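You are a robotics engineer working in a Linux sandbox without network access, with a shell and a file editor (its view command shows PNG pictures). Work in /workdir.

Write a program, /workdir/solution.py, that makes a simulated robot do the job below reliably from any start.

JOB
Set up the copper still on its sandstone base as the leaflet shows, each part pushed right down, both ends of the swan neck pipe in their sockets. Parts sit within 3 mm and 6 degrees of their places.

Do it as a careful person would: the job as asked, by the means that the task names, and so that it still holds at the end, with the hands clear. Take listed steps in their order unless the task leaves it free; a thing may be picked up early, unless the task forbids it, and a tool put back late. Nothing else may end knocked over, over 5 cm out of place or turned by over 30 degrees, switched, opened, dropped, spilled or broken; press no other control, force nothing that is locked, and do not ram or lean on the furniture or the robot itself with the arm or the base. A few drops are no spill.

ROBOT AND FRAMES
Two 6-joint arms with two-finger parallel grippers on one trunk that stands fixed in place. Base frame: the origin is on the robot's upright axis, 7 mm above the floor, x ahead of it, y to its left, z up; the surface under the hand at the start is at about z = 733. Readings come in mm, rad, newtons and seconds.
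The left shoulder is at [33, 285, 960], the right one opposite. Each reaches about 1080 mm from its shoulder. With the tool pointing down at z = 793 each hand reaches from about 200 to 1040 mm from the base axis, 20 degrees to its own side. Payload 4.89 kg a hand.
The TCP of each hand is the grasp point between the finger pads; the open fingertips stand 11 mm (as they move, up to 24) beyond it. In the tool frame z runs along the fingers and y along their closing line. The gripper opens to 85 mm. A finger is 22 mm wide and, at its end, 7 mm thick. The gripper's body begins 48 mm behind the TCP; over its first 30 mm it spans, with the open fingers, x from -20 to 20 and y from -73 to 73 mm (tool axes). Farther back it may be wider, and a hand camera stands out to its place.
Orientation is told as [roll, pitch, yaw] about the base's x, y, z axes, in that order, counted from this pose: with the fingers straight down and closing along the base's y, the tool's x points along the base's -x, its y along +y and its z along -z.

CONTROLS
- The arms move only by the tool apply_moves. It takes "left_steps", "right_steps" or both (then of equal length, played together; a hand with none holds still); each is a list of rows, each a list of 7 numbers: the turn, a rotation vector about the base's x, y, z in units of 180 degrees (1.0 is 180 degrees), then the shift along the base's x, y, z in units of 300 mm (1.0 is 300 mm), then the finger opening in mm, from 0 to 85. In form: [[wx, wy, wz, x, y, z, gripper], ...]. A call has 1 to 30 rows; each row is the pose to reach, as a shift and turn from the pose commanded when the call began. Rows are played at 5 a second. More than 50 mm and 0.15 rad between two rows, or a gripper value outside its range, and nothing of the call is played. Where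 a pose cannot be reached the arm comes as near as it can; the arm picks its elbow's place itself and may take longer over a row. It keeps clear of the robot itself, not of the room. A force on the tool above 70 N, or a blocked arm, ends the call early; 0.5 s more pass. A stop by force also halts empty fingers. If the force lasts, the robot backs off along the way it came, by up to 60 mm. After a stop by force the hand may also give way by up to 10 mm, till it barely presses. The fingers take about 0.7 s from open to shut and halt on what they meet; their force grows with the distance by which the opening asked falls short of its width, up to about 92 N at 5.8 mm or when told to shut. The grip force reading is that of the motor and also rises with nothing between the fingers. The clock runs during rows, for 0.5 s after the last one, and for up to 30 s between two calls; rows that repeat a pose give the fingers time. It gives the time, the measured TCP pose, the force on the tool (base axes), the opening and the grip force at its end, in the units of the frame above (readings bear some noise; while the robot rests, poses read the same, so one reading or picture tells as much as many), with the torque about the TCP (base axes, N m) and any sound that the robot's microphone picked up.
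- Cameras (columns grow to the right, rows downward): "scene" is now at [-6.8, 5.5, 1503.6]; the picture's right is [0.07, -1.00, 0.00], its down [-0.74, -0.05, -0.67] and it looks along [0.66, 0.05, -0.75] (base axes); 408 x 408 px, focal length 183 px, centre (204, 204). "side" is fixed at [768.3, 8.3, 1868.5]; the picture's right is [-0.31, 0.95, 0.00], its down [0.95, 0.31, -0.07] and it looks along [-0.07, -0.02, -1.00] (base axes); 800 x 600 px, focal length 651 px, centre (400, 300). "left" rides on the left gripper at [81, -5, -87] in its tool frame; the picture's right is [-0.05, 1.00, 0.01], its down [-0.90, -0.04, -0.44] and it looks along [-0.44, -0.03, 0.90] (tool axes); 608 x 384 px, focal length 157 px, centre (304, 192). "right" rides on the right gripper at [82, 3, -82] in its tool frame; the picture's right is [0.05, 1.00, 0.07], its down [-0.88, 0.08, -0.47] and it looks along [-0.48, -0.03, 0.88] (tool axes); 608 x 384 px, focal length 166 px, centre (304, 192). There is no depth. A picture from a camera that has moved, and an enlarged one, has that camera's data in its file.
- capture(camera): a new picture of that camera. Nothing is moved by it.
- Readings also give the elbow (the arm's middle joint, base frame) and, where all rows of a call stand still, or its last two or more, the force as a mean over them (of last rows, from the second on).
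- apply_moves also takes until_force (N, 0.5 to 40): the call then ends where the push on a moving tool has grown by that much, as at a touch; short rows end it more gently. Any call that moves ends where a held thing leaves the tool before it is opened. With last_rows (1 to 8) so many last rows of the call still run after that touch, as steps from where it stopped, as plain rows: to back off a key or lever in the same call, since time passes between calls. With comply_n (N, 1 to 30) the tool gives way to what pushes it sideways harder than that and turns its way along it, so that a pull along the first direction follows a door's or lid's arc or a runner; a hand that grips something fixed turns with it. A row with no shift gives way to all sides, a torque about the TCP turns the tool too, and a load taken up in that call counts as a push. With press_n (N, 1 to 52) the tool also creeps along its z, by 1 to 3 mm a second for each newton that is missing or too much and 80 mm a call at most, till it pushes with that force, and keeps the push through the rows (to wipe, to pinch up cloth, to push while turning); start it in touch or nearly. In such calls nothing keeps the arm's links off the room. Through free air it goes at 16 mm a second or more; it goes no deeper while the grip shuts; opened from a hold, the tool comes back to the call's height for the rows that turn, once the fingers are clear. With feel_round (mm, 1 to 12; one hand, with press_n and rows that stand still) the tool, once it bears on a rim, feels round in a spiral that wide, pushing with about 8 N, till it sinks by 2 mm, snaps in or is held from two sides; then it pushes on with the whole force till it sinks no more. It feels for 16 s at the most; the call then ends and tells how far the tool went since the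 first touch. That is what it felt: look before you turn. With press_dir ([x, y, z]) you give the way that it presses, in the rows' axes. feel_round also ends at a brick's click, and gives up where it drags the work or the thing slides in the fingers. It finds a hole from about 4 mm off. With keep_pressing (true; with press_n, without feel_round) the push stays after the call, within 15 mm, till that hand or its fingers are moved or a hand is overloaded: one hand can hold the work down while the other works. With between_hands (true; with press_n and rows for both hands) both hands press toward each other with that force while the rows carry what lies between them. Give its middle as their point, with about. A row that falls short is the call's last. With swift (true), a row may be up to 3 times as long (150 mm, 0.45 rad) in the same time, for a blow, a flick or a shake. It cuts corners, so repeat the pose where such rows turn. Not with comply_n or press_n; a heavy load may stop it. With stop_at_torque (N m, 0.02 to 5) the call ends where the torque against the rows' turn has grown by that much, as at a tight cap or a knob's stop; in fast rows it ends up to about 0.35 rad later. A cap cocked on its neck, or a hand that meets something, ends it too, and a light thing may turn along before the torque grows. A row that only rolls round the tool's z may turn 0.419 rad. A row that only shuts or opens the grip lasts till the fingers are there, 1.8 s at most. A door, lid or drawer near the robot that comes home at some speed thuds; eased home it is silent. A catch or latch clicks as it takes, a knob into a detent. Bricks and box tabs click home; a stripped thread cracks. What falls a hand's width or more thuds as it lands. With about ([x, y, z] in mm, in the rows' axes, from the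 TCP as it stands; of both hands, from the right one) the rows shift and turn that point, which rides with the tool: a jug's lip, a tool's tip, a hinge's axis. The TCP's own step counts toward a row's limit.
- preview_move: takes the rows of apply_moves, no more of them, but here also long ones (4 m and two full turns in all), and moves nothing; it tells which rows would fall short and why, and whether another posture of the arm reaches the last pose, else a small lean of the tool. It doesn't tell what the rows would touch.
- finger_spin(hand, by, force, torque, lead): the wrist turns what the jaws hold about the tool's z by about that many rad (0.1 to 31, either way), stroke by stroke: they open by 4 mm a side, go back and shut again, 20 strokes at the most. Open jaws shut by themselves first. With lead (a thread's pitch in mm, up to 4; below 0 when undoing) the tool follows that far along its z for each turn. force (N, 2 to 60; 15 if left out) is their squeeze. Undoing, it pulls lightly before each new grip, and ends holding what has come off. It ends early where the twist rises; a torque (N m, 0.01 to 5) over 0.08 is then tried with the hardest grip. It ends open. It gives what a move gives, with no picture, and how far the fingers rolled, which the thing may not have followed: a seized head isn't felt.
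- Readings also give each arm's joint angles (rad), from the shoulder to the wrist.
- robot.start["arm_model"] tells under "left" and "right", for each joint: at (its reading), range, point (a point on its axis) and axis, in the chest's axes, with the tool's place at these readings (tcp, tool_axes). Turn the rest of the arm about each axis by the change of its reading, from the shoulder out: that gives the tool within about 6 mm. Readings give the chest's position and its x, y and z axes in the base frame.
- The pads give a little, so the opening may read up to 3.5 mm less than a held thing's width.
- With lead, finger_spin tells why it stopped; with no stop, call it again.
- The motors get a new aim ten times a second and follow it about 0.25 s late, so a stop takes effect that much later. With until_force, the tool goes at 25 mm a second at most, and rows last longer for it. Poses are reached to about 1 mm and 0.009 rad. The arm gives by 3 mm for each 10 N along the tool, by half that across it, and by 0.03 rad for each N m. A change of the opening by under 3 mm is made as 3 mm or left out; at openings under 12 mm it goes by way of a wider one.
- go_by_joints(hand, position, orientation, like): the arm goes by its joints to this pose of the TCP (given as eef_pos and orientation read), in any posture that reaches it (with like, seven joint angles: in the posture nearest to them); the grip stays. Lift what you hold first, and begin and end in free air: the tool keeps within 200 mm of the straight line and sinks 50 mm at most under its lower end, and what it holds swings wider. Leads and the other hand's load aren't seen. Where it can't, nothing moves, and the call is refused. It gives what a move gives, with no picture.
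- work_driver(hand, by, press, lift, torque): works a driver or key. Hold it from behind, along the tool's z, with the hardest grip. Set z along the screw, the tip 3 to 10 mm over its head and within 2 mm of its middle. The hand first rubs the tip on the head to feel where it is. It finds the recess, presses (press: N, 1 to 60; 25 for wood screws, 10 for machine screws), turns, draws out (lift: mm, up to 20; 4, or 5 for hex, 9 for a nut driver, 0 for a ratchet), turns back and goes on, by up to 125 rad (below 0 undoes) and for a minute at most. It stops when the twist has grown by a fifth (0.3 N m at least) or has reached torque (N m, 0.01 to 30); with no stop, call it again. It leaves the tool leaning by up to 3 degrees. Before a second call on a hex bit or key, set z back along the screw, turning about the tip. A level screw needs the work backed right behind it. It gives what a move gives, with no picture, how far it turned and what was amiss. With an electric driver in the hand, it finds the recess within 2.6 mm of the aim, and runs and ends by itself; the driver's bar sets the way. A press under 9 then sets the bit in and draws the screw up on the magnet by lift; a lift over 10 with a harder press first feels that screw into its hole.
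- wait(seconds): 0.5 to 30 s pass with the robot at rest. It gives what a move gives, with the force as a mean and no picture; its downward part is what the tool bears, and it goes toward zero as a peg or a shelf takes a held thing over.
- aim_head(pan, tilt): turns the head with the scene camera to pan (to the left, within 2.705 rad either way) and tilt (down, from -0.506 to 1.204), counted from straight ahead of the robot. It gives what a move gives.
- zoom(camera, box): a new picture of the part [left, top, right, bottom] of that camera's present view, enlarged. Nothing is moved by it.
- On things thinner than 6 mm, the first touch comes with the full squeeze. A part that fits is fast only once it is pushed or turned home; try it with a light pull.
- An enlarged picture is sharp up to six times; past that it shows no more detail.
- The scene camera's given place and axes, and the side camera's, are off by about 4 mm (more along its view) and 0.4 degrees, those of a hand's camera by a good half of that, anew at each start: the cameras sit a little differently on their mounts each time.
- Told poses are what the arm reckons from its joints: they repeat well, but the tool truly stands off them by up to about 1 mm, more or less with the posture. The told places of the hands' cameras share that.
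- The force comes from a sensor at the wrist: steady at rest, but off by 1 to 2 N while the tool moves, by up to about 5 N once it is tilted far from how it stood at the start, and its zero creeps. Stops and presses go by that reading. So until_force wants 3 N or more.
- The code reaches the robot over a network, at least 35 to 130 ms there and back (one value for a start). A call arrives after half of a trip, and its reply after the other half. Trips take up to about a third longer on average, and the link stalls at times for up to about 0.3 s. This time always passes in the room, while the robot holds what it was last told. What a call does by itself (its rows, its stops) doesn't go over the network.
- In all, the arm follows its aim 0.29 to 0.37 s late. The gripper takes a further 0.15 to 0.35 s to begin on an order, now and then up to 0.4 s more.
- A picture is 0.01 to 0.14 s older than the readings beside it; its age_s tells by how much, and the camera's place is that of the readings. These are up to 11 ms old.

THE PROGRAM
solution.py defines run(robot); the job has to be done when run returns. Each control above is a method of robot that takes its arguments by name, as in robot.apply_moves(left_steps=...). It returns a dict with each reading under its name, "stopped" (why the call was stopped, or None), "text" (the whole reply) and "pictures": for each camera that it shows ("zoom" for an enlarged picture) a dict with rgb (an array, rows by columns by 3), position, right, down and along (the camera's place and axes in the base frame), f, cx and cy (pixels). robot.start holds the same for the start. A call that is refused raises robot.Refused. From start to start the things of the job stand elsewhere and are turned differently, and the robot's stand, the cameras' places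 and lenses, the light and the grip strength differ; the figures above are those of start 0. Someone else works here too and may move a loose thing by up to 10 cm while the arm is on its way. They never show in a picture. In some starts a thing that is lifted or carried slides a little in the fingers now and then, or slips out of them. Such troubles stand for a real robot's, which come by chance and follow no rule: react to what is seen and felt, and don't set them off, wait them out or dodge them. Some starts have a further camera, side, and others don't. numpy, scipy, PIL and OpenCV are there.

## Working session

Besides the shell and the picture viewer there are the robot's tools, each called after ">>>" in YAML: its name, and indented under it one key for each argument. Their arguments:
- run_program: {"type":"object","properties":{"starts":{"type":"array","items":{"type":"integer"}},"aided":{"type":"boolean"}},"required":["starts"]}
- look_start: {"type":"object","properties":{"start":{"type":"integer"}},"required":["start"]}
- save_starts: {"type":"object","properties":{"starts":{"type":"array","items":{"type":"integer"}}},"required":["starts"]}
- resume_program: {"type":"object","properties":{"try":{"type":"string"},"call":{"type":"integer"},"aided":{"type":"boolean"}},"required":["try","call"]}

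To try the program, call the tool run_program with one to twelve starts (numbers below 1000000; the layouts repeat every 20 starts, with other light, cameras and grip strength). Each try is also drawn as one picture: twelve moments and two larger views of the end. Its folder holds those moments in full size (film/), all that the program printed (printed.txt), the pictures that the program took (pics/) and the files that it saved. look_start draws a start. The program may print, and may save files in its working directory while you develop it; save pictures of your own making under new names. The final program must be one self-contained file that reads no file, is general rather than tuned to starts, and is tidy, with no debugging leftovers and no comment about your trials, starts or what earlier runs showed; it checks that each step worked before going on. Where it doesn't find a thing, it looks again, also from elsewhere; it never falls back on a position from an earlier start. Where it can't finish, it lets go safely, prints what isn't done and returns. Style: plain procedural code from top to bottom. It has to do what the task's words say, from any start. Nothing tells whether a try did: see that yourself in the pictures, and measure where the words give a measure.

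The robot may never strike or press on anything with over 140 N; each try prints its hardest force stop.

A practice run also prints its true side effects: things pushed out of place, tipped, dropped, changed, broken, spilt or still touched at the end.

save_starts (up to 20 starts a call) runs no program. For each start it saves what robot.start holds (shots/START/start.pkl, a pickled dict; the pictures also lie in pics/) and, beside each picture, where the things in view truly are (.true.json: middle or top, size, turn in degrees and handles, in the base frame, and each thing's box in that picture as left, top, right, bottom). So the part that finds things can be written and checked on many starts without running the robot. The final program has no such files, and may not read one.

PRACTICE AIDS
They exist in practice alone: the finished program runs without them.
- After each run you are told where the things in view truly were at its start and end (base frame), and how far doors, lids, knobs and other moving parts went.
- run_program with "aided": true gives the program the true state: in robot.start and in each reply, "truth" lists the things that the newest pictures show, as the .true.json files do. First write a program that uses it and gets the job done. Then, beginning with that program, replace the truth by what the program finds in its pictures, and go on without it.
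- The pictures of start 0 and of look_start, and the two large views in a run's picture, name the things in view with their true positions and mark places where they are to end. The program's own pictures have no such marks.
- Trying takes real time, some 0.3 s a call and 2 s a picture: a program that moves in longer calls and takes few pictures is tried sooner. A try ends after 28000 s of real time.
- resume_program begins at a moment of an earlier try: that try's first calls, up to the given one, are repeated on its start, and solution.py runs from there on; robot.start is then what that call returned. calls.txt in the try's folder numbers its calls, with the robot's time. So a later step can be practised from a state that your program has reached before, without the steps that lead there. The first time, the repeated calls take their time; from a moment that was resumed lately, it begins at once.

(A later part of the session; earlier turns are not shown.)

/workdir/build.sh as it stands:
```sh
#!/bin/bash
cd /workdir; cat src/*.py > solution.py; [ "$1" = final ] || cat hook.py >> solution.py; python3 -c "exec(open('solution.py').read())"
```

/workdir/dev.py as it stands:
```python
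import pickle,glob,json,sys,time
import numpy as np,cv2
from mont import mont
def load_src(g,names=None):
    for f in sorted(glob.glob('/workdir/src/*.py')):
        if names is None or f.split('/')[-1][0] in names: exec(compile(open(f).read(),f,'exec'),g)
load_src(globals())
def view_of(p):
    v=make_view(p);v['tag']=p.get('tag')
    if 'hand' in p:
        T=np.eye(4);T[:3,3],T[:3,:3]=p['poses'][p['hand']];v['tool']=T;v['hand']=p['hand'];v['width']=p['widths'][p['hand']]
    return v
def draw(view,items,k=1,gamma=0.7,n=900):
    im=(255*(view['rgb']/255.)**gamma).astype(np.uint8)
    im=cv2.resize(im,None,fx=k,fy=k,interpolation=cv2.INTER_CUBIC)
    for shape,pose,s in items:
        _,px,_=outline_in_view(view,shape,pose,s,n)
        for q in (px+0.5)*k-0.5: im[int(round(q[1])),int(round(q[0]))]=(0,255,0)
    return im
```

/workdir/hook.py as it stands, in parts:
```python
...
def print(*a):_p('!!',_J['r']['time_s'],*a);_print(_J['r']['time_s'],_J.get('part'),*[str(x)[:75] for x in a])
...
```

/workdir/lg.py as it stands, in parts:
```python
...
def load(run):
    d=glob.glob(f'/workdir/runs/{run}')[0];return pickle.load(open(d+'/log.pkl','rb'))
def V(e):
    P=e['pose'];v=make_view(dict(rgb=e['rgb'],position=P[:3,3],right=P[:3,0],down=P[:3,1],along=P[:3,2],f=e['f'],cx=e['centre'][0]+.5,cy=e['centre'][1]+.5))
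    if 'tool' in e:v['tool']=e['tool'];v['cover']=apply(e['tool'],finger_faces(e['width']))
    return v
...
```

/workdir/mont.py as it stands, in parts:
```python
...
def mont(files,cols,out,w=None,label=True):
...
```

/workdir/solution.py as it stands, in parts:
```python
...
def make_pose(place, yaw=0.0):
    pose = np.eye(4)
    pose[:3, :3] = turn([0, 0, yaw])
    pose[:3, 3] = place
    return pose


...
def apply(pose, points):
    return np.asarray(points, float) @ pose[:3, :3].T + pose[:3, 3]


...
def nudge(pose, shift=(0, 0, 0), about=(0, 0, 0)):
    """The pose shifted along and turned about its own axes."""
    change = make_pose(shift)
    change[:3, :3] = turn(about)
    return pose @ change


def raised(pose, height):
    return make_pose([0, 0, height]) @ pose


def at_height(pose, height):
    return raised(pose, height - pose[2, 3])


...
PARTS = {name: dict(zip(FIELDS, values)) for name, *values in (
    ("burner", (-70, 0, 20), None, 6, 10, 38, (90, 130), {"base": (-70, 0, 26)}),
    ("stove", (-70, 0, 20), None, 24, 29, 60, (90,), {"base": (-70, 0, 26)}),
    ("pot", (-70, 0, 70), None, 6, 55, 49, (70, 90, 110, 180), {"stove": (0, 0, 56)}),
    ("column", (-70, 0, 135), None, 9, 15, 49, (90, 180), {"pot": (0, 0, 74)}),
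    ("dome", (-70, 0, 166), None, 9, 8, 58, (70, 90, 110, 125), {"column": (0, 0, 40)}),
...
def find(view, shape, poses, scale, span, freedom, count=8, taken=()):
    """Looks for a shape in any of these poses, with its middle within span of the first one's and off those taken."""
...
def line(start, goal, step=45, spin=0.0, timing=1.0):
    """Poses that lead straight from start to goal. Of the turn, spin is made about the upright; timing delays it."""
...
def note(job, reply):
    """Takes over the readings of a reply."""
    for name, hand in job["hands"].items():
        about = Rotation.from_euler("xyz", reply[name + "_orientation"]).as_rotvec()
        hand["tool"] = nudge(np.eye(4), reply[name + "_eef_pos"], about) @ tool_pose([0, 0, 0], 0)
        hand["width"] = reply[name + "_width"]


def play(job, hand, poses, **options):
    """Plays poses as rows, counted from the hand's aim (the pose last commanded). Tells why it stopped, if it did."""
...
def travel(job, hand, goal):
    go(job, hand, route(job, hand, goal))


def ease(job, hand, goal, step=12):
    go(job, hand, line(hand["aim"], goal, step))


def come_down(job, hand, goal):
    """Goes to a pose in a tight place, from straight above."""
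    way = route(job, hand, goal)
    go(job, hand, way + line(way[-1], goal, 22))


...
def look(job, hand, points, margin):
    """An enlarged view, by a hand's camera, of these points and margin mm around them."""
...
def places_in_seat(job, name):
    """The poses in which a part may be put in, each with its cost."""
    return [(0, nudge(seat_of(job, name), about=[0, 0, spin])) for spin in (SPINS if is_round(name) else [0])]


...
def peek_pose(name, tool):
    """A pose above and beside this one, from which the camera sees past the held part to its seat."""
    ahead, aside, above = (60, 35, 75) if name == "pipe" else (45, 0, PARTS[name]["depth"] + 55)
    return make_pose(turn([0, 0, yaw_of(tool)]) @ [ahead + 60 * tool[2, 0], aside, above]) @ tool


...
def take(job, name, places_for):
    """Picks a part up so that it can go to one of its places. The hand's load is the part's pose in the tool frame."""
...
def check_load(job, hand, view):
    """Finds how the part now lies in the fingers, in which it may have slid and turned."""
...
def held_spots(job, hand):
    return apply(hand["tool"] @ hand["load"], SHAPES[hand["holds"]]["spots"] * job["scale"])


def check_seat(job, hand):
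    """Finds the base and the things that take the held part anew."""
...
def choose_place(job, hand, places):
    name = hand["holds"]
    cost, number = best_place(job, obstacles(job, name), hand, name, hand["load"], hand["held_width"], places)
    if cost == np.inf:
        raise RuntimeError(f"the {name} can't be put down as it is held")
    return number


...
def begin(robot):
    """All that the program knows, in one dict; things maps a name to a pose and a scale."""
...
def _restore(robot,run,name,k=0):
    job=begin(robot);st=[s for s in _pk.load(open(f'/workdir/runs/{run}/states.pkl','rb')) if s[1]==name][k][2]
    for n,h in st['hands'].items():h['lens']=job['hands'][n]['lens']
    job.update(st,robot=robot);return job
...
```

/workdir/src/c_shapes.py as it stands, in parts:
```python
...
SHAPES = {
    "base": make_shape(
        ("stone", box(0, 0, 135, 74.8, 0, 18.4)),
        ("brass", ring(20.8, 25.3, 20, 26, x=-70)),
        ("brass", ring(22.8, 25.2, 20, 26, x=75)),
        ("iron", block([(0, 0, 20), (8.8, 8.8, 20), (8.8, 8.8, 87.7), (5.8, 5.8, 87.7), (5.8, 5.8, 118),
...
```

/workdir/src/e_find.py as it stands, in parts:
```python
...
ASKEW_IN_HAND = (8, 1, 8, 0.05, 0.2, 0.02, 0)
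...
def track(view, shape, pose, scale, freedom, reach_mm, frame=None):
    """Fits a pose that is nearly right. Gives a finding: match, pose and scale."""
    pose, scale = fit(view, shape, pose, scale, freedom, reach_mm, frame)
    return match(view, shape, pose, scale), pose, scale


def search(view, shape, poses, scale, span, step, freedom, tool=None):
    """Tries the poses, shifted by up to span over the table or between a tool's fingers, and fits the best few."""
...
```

>>> run_program:
  starts: [122,123]

```text
start 122: the program ran to its end; ended at 310 s after 184 calls; force stops 0; side effects: none; picture: runs/011_start122/film.png
truly, at the start (base frame, mm): sandstone still base middle [663.0, 31.0, 796.0], turned 166.0 degrees; brass spirit burner middle [454.0, -10.0, 754.0], turned -142.0 degrees; iron stove drum middle [793.0, 314.0, 762.0], turned 143.0 degrees; copper still pot middle [613.0, 486.0, 772.0], turned -59.0 degrees; brass herb column middle [411.0, 181.0, 754.0], turned -88.0 degrees; copper onion dome middle [674.0, -202.0, 763.0], turned -155.0 degrees; blue scent flask middle [525.0, 262.0, 764.0], turned 34.0 degrees; iron ring bracket middle [586.0, -363.0, 745.0], turned 35.0 degrees; copper cooler drum middle [459.0, -205.0, 779.0], turned 68.0 degrees; copper swan neck pipe middle [813.0, -240.0, 799.0], turned -98.0 degrees; pipe holder middle [813.0, -240.0, 774.0], turned -98.0 degrees; bag of rose petals middle [999.0, -144.0, 752.0], turned -129.0 degrees
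truly, at the end (base frame, mm): sandstone still base middle [663.0, 31.0, 796.0], turned 166.0 degrees; brass spirit burner middle [736.0, 13.0, 775.0], turned -155.0 degrees; iron stove drum middle [736.0, 12.0, 784.0], turned 117.0 degrees; copper still pot middle [737.0, 12.0, 846.0], turned -103.0 degrees; brass herb column middle [736.0, 12.0, 897.0], turned -104.0 degrees; copper onion dome middle [735.0, 13.0, 940.0], turned -91.0 degrees; blue scent flask middle [585.0, 51.0, 786.0], turned -31.0 degrees; iron ring bracket middle [581.0, 34.0, 839.0], turned 166.0 degrees; copper cooler drum middle [585.0, 52.0, 869.0], turned 86.0 degrees; copper swan neck pipe middle [660.0, 33.0, 954.0], turned 165.0 degrees
55.9 burner Trouble: the burner is not between the fingers.
310.2 pipe The still is set up.
cpu 33

start 123: the program ran to its end; ended at 303 s after 183 calls; force stops 0; side effects: none; picture: runs/011_start123/film.png
truly, at the start (base frame, mm): sandstone still base middle [698.0, -29.0, 810.0], turned -95.0 degrees; brass spirit burner middle [826.0, -47.0, 769.0], turned 164.0 degrees; iron stove drum middle [686.0, -300.0, 777.0], turned -14.0 degrees; copper still pot middle [611.0, 262.0, 787.0], turned -85.0 degrees; brass herb column middle [596.0, 172.0, 769.0], turned -76.0 degrees; copper onion dome middle [856.0, 99.0, 778.0], turned -86.0 degrees; blue scent flask middle [463.0, -12.0, 779.0], turned -148.0 degrees; iron ring bracket middle [510.0, -150.0, 760.0], turned -7.0 degrees; copper cooler drum middle [503.0, -287.0, 794.0], turned -137.0 degrees; copper swan neck pipe middle [807.0, -337.0, 813.0], turned -111.0 degrees; pipe holder middle [807.0, -338.0, 788.0], turned -111.0 degrees
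truly, at the end (base frame, mm): sandstone still base middle [698.0, -29.0, 810.0], turned -95.0 degrees; brass spirit burner middle [705.0, 45.0, 790.0], turned 175.0 degrees; iron stove drum middle [705.0, 45.0, 798.0], turned 9.0 degrees; copper still pot middle [704.0, 45.0, 860.0], turned -104.0 degrees; brass herb column middle [704.0, 46.0, 911.0], turned -80.0 degrees; copper onion dome middle [704.0, 46.0, 953.0], turned -92.0 degrees; blue scent flask middle [691.0, -109.0, 801.0], turned 136.0 degrees; iron ring bracket middle [708.0, -110.0, 853.0], turned -95.0 degrees; copper cooler drum middle [691.0, -108.0, 883.0], turned -120.0 degrees; copper swan neck pipe middle [697.0, -31.0, 968.0], turned -95.0 degrees
213.7 bracket Trouble: the bracket is not where it was.
302.9 pipe The still is set up.
cpu 42
```

```bash
cd /workdir && for r in 122 123; do grep -B1 "lower 8 True" runs/011_start$r/trace.txt | grep -v '^--' | paste - - | cut -c1-150; grep -B8 "Trouble" runs/011_start$r/trace.txt | cut -c1-120; grep "GRIP pipe" runs/011_start$r/trace.txt; done; python3 - <<'E'
import pickle
for r in ('122','123'):
    C=[l.split() for l in open(f'/workdir/runs/011_start{r}/calls.txt')]
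    print([(n,[c[0] for c in C if abs(float(c[1])-t)<0.6]) for t,n,_ in pickle.load(open(f'/workdir/runs/011_start{r}/states.pkl','rb'))])
E
```

```text
    ease dev [-0.   0.1  0.5]	    lower 8 True z 786.8 dev [0.4 0.3 0. ] [0.3, 0.1, 0.2]
    ease dev [-0.1 -0.3  0.1]	    lower 8 True z 803.4 dev [ 0.6 -0.4  0. ] [-0.1, 0.2, 0.7]
    ease dev [ 0.2 -0.6 -0. ]	    lower 8 True z 885.6 dev [-0.2  0.   0. ] [-0.2, 0.3, -3.0]
    ease dev [-0.5 -0.4  0. ]	    lower 8 True z 912.4 dev [-0.2 -0.1  0. ] [0.3, -0.2, 0.9]
    ease dev [-0.1  0.  -0.1]	    lower 8 True z 936.9 dev [0.5 0.2 0. ] [0.5, -0.7, 1.2]
    ease dev [ 0.1  0.3 -0.4]	    lower 8 True z 794.2 dev [0.7 0.3 0. ] [-0.4, 0.2, 1.3]
    ease dev [-0.4  0.2 -0.1]	    lower 8 True z 855.4 dev [ 0.3 -0.   0. ] [-0.6, -0.5, 0.2]
    ease dev [ 0.5 -0.   0.6]	    lower 8 True z 888.7 dev [-0.7 -0.2  0. ] [0.6, -0.9, -2.0]
    ease dev [-0.5  0.5  0.3]	    lower 8 True z 996.8 dev [0.4 0.3 0. ] [-0.4, -0.7, 2.3]
    8 FIND flask 0.96 [524.7 261.8 732.7] 0
43.7 GRIP burner right [453.6  -9.6 765.6] yaw -30 lean -0
    9 refind T burner 0.98 [0.4 0.2 0. ] 0.998
    9 refind T base 0.99 [-0.2  0.3 -0. ] 0.999
51.2 GRIP burner right [453.9  -9.4 765.6] yaw -31 lean -0
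    lower 8 False z 765.2 dev [ 0.1  0.  -0.4] [0.3, 0.2, -0.1]
    10 take T burner 0.00 [ 1.2 -0.6  0. ] 0.993
    10 take burner 0.04 [24.4 12.3  0. ] 1.005
!! 55.9 Trouble: the burner is not between the fingers.
276.3 GRIP pipe right [ 812.4 -239.7  841.2] yaw -98 lean -0
279.6 GRIP pipe right [ 812.4 -240.2  841.2] yaw -98 lean -0
    ease dev [0.1 0.1 0.2]	    lower 8 True z 802.9 dev [0.6 0.1 0. ] [-0.6, 0.1, 1.1]
    ease dev [-0.1  0.  -0.1]	    lower 8 True z 818.4 dev [0.3 0.  0. ] [-0.7, -0.3, 1.6]
    ease dev [0.2 0.6 0.8]	    lower 8 True z 901.1 dev [ 0.2 -0.2  0. ] [-0.3, -0.2, -1.8]
    ease dev [ 0.1  0.6 -0. ]	    lower 8 True z 934.0 dev [-0. -0.  0.] [-0.5, -0.4, 2.0]
    ease dev [-0.1  0.3  0.1]	    lower 8 True z 950.9 dev [0.2 0.2 0. ] [0.0, -0.4, 0.9]
    ease dev [ 0.7 -0.1 -0.3]	    lower 8 True z 809.8 dev [0.7 0.  0. ] [0.1, 0.4, 1.6]
    ease dev [ 0.1  0.  -0.1]	    lower 8 True z 869.7 dev [ 0.6 -0.2  0. ] [-0.4, -0.4, -0.9]
    ease dev [0.3 0.1 0. ]	    lower 8 True z 903.6 dev [0.7 0.1 0. ] [-0.7, 0.9, 0.3]
    ease dev [ 0.   0.2 -0.2]	    lower 8 True z 1011.5 dev [0.1 0.4 0. ] [0.1, -0.9, 2.1]
    lower 8 True z 809.8 dev [0.7 0.  0. ] [0.1, 0.4, 1.6]
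    HIGH flask 0.1 207.5
    38 sits T flask 0.66 [-1.1  0.2  0.4] 1.000
    38 sits flask 0.66 [-0.1  0.1  0.4] 1.000
211.1 GRIP bracket right [ 547.3 -315.7  778.8] yaw -29 lean 14
    39 refind T bracket 0.02 [-1.4 -0.6  0. ] 1.000
    39 refind bracket 0.07 [-19.3  20.3   0. ] 1.000
    39 FIND bracket 0.00
!! 213.7 Trouble: the bracket is not where it was.
274.5 GRIP pipe right [ 807.8 -337.4  856.7] yaw 69 lean 0
278.0 GRIP pipe right [ 807.6 -337.9  856.7] yaw 69 lean 0
[('burner', ['25', '26']), ('burner', ['30', '31']), ('stove', ['48', '49']), ('pot', ['65', '66']), ('column', ['81', '82']), ('dome', ['97', '98']), ('flask', ['114', '115']), ('bracket', ['131', '132']), ('cooler', ['149', '150']), ('pipe', ['165', '166'])]
[('burner', ['25', '26']), ('stove', ['41', '42']), ('pot', ['57', '58']), ('column', ['74', '75']), ('dome', ['90', '91']), ('flask', ['106', '107']), ('bracket', ['123', '124']), ('bracket', ['125', '126']), ('cooler', ['149', '150']), ('pipe', ['165', '166'])]
```

```bash
cd /workdir && cat > ex5.py <<'E'

def wiggle(job,hand,force,R,n=30,turns=3.75):
    a=np.arange(1,n+1)/n;r=R*np.minimum(a/0.7,(1-a)/0.3)
    start=hand["aim"]
    poses=[make_pose([ri*np.cos(2*np.pi*turns*t),ri*np.sin(2*np.pi*turns*t),0])@start for ri,t in zip(r,a)]
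    rows = [[0,0,0, *(pose - start)[:3, 3] / 300, 0] for pose in poses]
    reply=job["robot"].apply_moves(**{hand["name"] + "_steps": np.array(rows).tolist()},press_n=force,press_dir=[0,0,-1])
    note(job,reply);hand["aim"]=at_height(start,hand["tool"][2,3]);return reply
def feel(job,hand,force,R):
    reply=job["robot"].apply_moves(**{hand["name"] + "_steps": [[0,0,0,0,0,0,0]]*2},press_n=force,feel_round=R,press_dir=[0,0,-1])
    note(job,reply);hand["aim"]=hand["tool"];return reply
def _run(robot):
    job=_restore(robot,RUN,NAME);name=NAME
    hand=take(job,name,places_in_seat)
    entry = PARTS[name]["depth"] * job["scale"] + 12
    number = choose_place(job, hand, places_in_seat(job, name))
    goal=lambda:places_in_seat(job, name)[number][1] @ np.linalg.inv(hand["load"])
    for k,(err,method) in enumerate(TESTS):
        travel(job, hand, peek_pose(name, goal()))
        try:check_seat(job, hand)
        except RuntimeError as e:_print(e)
        Bi=np.linalg.inv(job['things']['base'][0])
        _print('  hosts',[apply(Bi@job['things'][h][0],job['scale']*np.array(p))[:2]/job['scale'] for h,p in PARTS[name]['mouths'].items()],'load',hand['load'][:3,3],'base',job['things']['base'][0][:2,3])
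        come_down(job, hand, raised(goal(), entry))
        check_load(job, hand, look(job, hand, held_spots(job, hand), 15))
        g=nudge(goal(),[*err,0])
        ease(job, hand, raised(g, entry - 7))
        st=play(job, hand, line(hand["aim"], raised(g,-6), 1.3), until_force=4)
        hand["aim"] = at_height(hand["aim"], hand["tool"][2, 3])
        h0=hand["tool"][2,3]-g[2,3];t0=_J['r']['time_s'];m=_J['r'][hand['name']+'_moment']
        if h0>2:
            r=method[0](job,hand,*method[1:])
            if k<2 or method[0] is feel:_print('     ',r['stopped'],r['text'][:r['text'].find('time_s')][:250])
        _print(err,method[0].__name__,method[1:],f'first {h0:.1f}',m,'after',(np.linalg.inv(goal())@hand['tool'])[:3,3],_J['r'][hand['name']+'_force'],round(_J['r']['time_s']-t0,1))
        try:ease(job,hand,raised(hand['aim'],22),4)
        except RuntimeError as e:_print(e)
E
./build.sh; cat ex5.py >> solution.py; cat >> solution.py <<'E'
RUN,NAME='011_start122','pipe'
W=(wiggle,3,3);F=(feel,5,4)
TESTS=[((1,0),W),((0,1.5),W),((2,0),W),((0,-2.5),W),((-3.5,0),W),((0,3.5),W),((2,0),F),((0,-2.5),F),((-3.5,0),F),((0,0),W)]
E
```

```text
(no output)
```

>>> resume_program:
  try: "011_start122"
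  call: 165

```text
start 122: the program crashed; ended at 276 s after 0 calls; force stops 0; side effects: none; picture: runs/012_start122/film.png
truly, at the start (base frame, mm): sandstone still base middle [663.0, 31.0, 796.0], turned 166.0 degrees; brass spirit burner middle [454.0, -10.0, 754.0], turned -142.0 degrees; iron stove drum middle [793.0, 314.0, 762.0], turned 143.0 degrees; copper still pot middle [613.0, 486.0, 772.0], turned -59.0 degrees; brass herb column middle [411.0, 181.0, 754.0], turned -88.0 degrees; copper onion dome middle [674.0, -202.0, 763.0], turned -155.0 degrees; blue scent flask middle [525.0, 262.0, 764.0], turned 34.0 degrees; iron ring bracket middle [586.0, -363.0, 745.0], turned 35.0 degrees; copper cooler drum middle [459.0, -205.0, 779.0], turned 68.0 degrees; copper swan neck pipe middle [813.0, -240.0, 799.0], turned -98.0 degrees; pipe holder middle [813.0, -240.0, 774.0], turned -98.0 degrees; bag of rose petals middle [999.0, -144.0, 752.0], turned -129.0 degrees
truly, at the end (base frame, mm): sandstone still base middle [663.0, 31.0, 796.0], turned 166.0 degrees; brass spirit burner middle [736.0, 13.0, 775.0], turned -155.0 degrees; iron stove drum middle [736.0, 12.0, 784.0], turned 117.0 degrees; copper still pot middle [737.0, 12.0, 846.0], turned -103.0 degrees; brass herb column middle [736.0, 12.0, 897.0], turned -104.0 degrees; copper onion dome middle [736.0, 12.0, 940.0], turned -91.0 degrees; blue scent flask middle [585.0, 51.0, 786.0], turned -31.0 degrees; iron ring bracket middle [581.0, 34.0, 839.0], turned 166.0 degrees; copper cooler drum middle [585.0, 52.0, 869.0], turned 86.0 degrees; copper swan neck pipe middle [813.0, -240.0, 799.0], turned -98.0 degrees; pipe holder middle [813.0, -240.0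, 774.0], turned -98.0 degrees
cpu 1
Traceback (most recent call last):
  File "solution.py", line 1287, in run
    try:_run(robot)
        ~~~~^^^^^^^
  File "solution.py", line 1302, in _run
    job=_restore(robot,RUN,NAME);name=NAME
  File "solution.py", line 1280, in _restore
    job=begin(robot);st=[s for s in _pk.load(open(f'/workdir/runs/{run}/states.pkl','rb')) if s[1]==name][k][2]
  File "solution.py", line 1242, in g
    r=f(*a,**k);after(r,before,*a,**k);return r
  File "solution.py", line 1216, in begin
    lens = make_view(robot.start["pictures"][name])
                     ~~~~~~~~~~~~~~~~~~~~~~~^^^^^^
KeyError: 'left'
```

```bash
cd /workdir && python3 - <<'E'
s=open('hook.py').read()
s=s.replace("    job=begin(robot);st=","    robot.start['pictures']={n:robot.capture(camera=n)['pictures'][n] for n in('left','right','scene')}\n    job=begin(robot);st=")
open('hook.py','w').write(s)
E
tail -3 solution.py > /tmp/tail.py; ./build.sh; cat ex5.py /tmp/tail.py >> solution.py
```

```text
(no output)
```

>>> resume_program:
  try: "011_start122"
  call: 165

```text
start 122: the program ran to its end; ended at 412 s after 82 calls; force stops 0; side effects: still neck is still touched; picture: runs/013_start122/film.png
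truly, at the start (base frame, mm): sandstone still base middle [663.0, 31.0, 796.0], turned 166.0 degrees; brass spirit burner middle [454.0, -10.0, 754.0], turned -142.0 degrees; iron stove drum middle [793.0, 314.0, 762.0], turned 143.0 degrees; copper still pot middle [613.0, 486.0, 772.0], turned -59.0 degrees; brass herb column middle [411.0, 181.0, 754.0], turned -88.0 degrees; copper onion dome middle [674.0, -202.0, 763.0], turned -155.0 degrees; blue scent flask middle [525.0, 262.0, 764.0], turned 34.0 degrees; iron ring bracket middle [586.0, -363.0, 745.0], turned 35.0 degrees; copper cooler drum middle [459.0, -205.0, 779.0], turned 68.0 degrees; copper swan neck pipe middle [813.0, -240.0, 799.0], turned -98.0 degrees; pipe holder middle [813.0, -240.0, 774.0], turned -98.0 degrees; bag of rose petals middle [999.0, -144.0, 752.0], turned -129.0 degrees
truly, at the end (base frame, mm): sandstone still base middle [663.0, 31.0, 796.0], turned 166.0 degrees; iron stove drum middle [736.0, 12.0, 784.0], turned 117.0 degrees; copper still pot middle [737.0, 12.0, 846.0], turned -103.0 degrees; brass herb column middle [736.0, 12.0, 897.0], turned -104.0 degrees; copper onion dome middle [735.0, 13.0, 940.0], turned -93.0 degrees; blue scent flask middle [585.0, 51.0, 786.0], turned -31.0 degrees; iron ring bracket middle [581.0, 34.0, 839.0], turned 166.0 degrees; copper cooler drum middle [585.0, 53.0, 869.0], turned 84.0 degrees; copper swan neck pipe middle [660.0, 33.0, 976.0], turned 165.0 degrees; pipe holder middle [813.0, -240.0, 774.0], turned -98.0 degrees; leaflet middle [980.0, 283.0, 867.0], turned -85.0 degrees
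  hosts [array([-70.3,   0.7]), array([75.2, -1.3])] load [-0.1  0.1 94.6] base [662.9  31.1]
(1, 0) wiggle (3, 3) first 0.2 [0.01, -0.02, 0.06] after [ 1.2 -0.5 -0.2] [0.8, -0.2, -0.1] 0.0
  hosts [array([-70.4,   0.9]), array([74.7, -1.3])] load [-0.1  0.1 94.5] base [663.1  31.4]
(0, 1.5) wiggle (3, 3) first -0.2 [-0.02, -0.04, 0.03] after [0.9 1.1 0.2] [0.7, -0.1, 0.5] 0.0
  hosts [array([-70.2,   2.1]), array([74.9, -0.6])] load [ 0.1  0.1 94.5] base [663.3  31.8]
(2, 0) wiggle (3, 3) first -0.8 [0.02, -0.01, 0.02] after [ 1.4 -0.1  0.8] [0.0, -0.3, 0.0] 0.0
  hosts [array([-71.3,   1.5]), array([73.4, -0.6])] load [ 0.   0.2 94.5] base [662.7  31.3]
(0, -2.5) wiggle (3, 3) first 0.8 [0.04, -0.03, 0.04] after [-0.  -2.4 -0.8] [1.0, -0.7, 0.4] 0.0
  hosts [array([-70. ,   0.5]), array([75. , -1.7])] load [ 0.3  0.2 94.6] base [663.2  31.6]
(-3.5, 0) wiggle (3, 3) first 12.9 [0.11, -0.05, 0.03] after [-2.9 -0.1 -0.4] [2.6, -0.8, 1.5] 6.6
  hosts [array([-69.5,   0.9]), array([75.9, -1.4])] load [ 0.2  0.2 94.5] base [663.   31.4]
(0, 3.5) wiggle (3, 3) first -0.1 [0.11, -0.04, 0.02] after [0.3 2.4 0.1] [1.1, 1.2, 0.0] 0.0
  hosts [array([-69.6,   1.9]), array([75.3, -0.7])] load [ 0.1  0.2 94.4] base [663.3  31.6]
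(2, 0) feel (5, 4) first -0.2 [0.05, -0.11, 0.03] after [ 1.7 -0.   0.2] [-0.2, -0.5, 1.1] 0.0
  hosts [array([-70.3,   1.6]), array([74.1, -1. ])] load [ 0.3  0.3 94.6] base [663.1  31.5]
(0, -2.5) feel (5, 4) first -0.6 [0.02, 0.05, 0.0] after [-0.  -2.1  0.6] [0.8, -0.6, 1.2] 0.0
  hosts [array([-70.5,   0.6]), array([74.1, -2. ])] load [ 0.2  0.3 94.5] base [663.   31.8]
(-3.5, 0) feel (5, 4) first -0.2 [0.06, -0.22, 0.02] after [-2.7 -0.1  0.2] [1.0, -1.4, -0.1] 0.0
  hosts [array([-69.6,   0.8]), array([76. , -1.9])] load [ 0.4  0.3 94.6] base [663.1  31.8]
(0, 0) wiggle (3, 3) first -0.1 [0.05, -0.11, 0.02] after [-0.2 -0.3  0.1] [0.8, -0.6, -0.1] 0.0
cpu 11
```

```bash
cd /workdir && cat > t14.py <<'E'
from lg import *
L=load('010_start123');l0=L[52]['load']
ims=[]
for i in (52,54,55):
    e=L[i];v=V(e);T=e['tool'];s=e['scale'];print(i);best=(0,)
    for roll in range(-6,7,2):
        out=[]
        for pitch in range(-2,9,2):
            piv=nudge(T,[0,0,8]);p=nudge(piv,about=np.radians([roll,pitch,0]))@np.linalg.inv(piv)@T@l0
            m,q,_=search(v,SHAPES['pipe'],[p],s,4,.5,(5,1,5,0,0,.05,0),piv)
            out.append(f'{m:.2f}');best=max(best,(m,roll,pitch,q),key=lambda b:b[0])
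        print(roll,*out)
    m,q,_=track(v,SHAPES['pipe'],best[3],s,ASKEW_IN_HAND,1,T);print(best[:3],m,(np.linalg.inv(T)@q)[:3,3])
    im=draw(v,[(SHAPES['pipe'],q,s)],3,0.6,700);ims.append(im[:,700:1200])
mont(ims,3,'/tmp/a.png')
E
python3 t14.py
```

```text
52
-6 0.74 0.76 0.75 0.71 0.67 0.65
-4 0.78 0.80 0.76 0.72 0.67 0.63
-2 0.81 0.83 0.77 0.73 0.66 0.61
0 0.82 0.80 0.74 0.70 0.64 0.64
2 0.81 0.81 0.76 0.71 0.69 0.63
4 0.82 0.81 0.75 0.71 0.66 0.63
6 0.80 0.83 0.77 0.72 0.71 0.67
(0.8304099897604453, 6, 0) 0.8050991796243606 [-1.38 -6.   96.29]
54
-6 0.68 0.71 0.73 0.77 0.73 0.70
-4 0.77 0.73 0.77 0.82 0.77 0.71
-2 0.79 0.78 0.78 0.82 0.76 0.72
0 0.79 0.79 0.79 0.82 0.75 0.70
2 0.80 0.77 0.79 0.81 0.76 0.70
4 0.75 0.79 0.79 0.82 0.75 0.73
6 0.74 0.78 0.79 0.83 0.75 0.71
(0.8300918477462482, 6, 4) 0.8407824743376457 [ 5.38 -7.72 95.19]
55
-6 0.67 0.72 0.74 0.75 0.72 0.71
-4 0.72 0.69 0.77 0.77 0.75 0.74
-2 0.73 0.74 0.80 0.83 0.76 0.69
0 0.72 0.76 0.81 0.83 0.74 0.69
2 0.71 0.73 0.83 0.82 0.75 0.69
4 0.77 0.79 0.84 0.83 0.76 0.70
6 0.77 0.76 0.82 0.82 0.75 0.70
(0.8396545719511899, 4, 2) 0.8224627744855542 [  3.04 -10.92  96.59]
```

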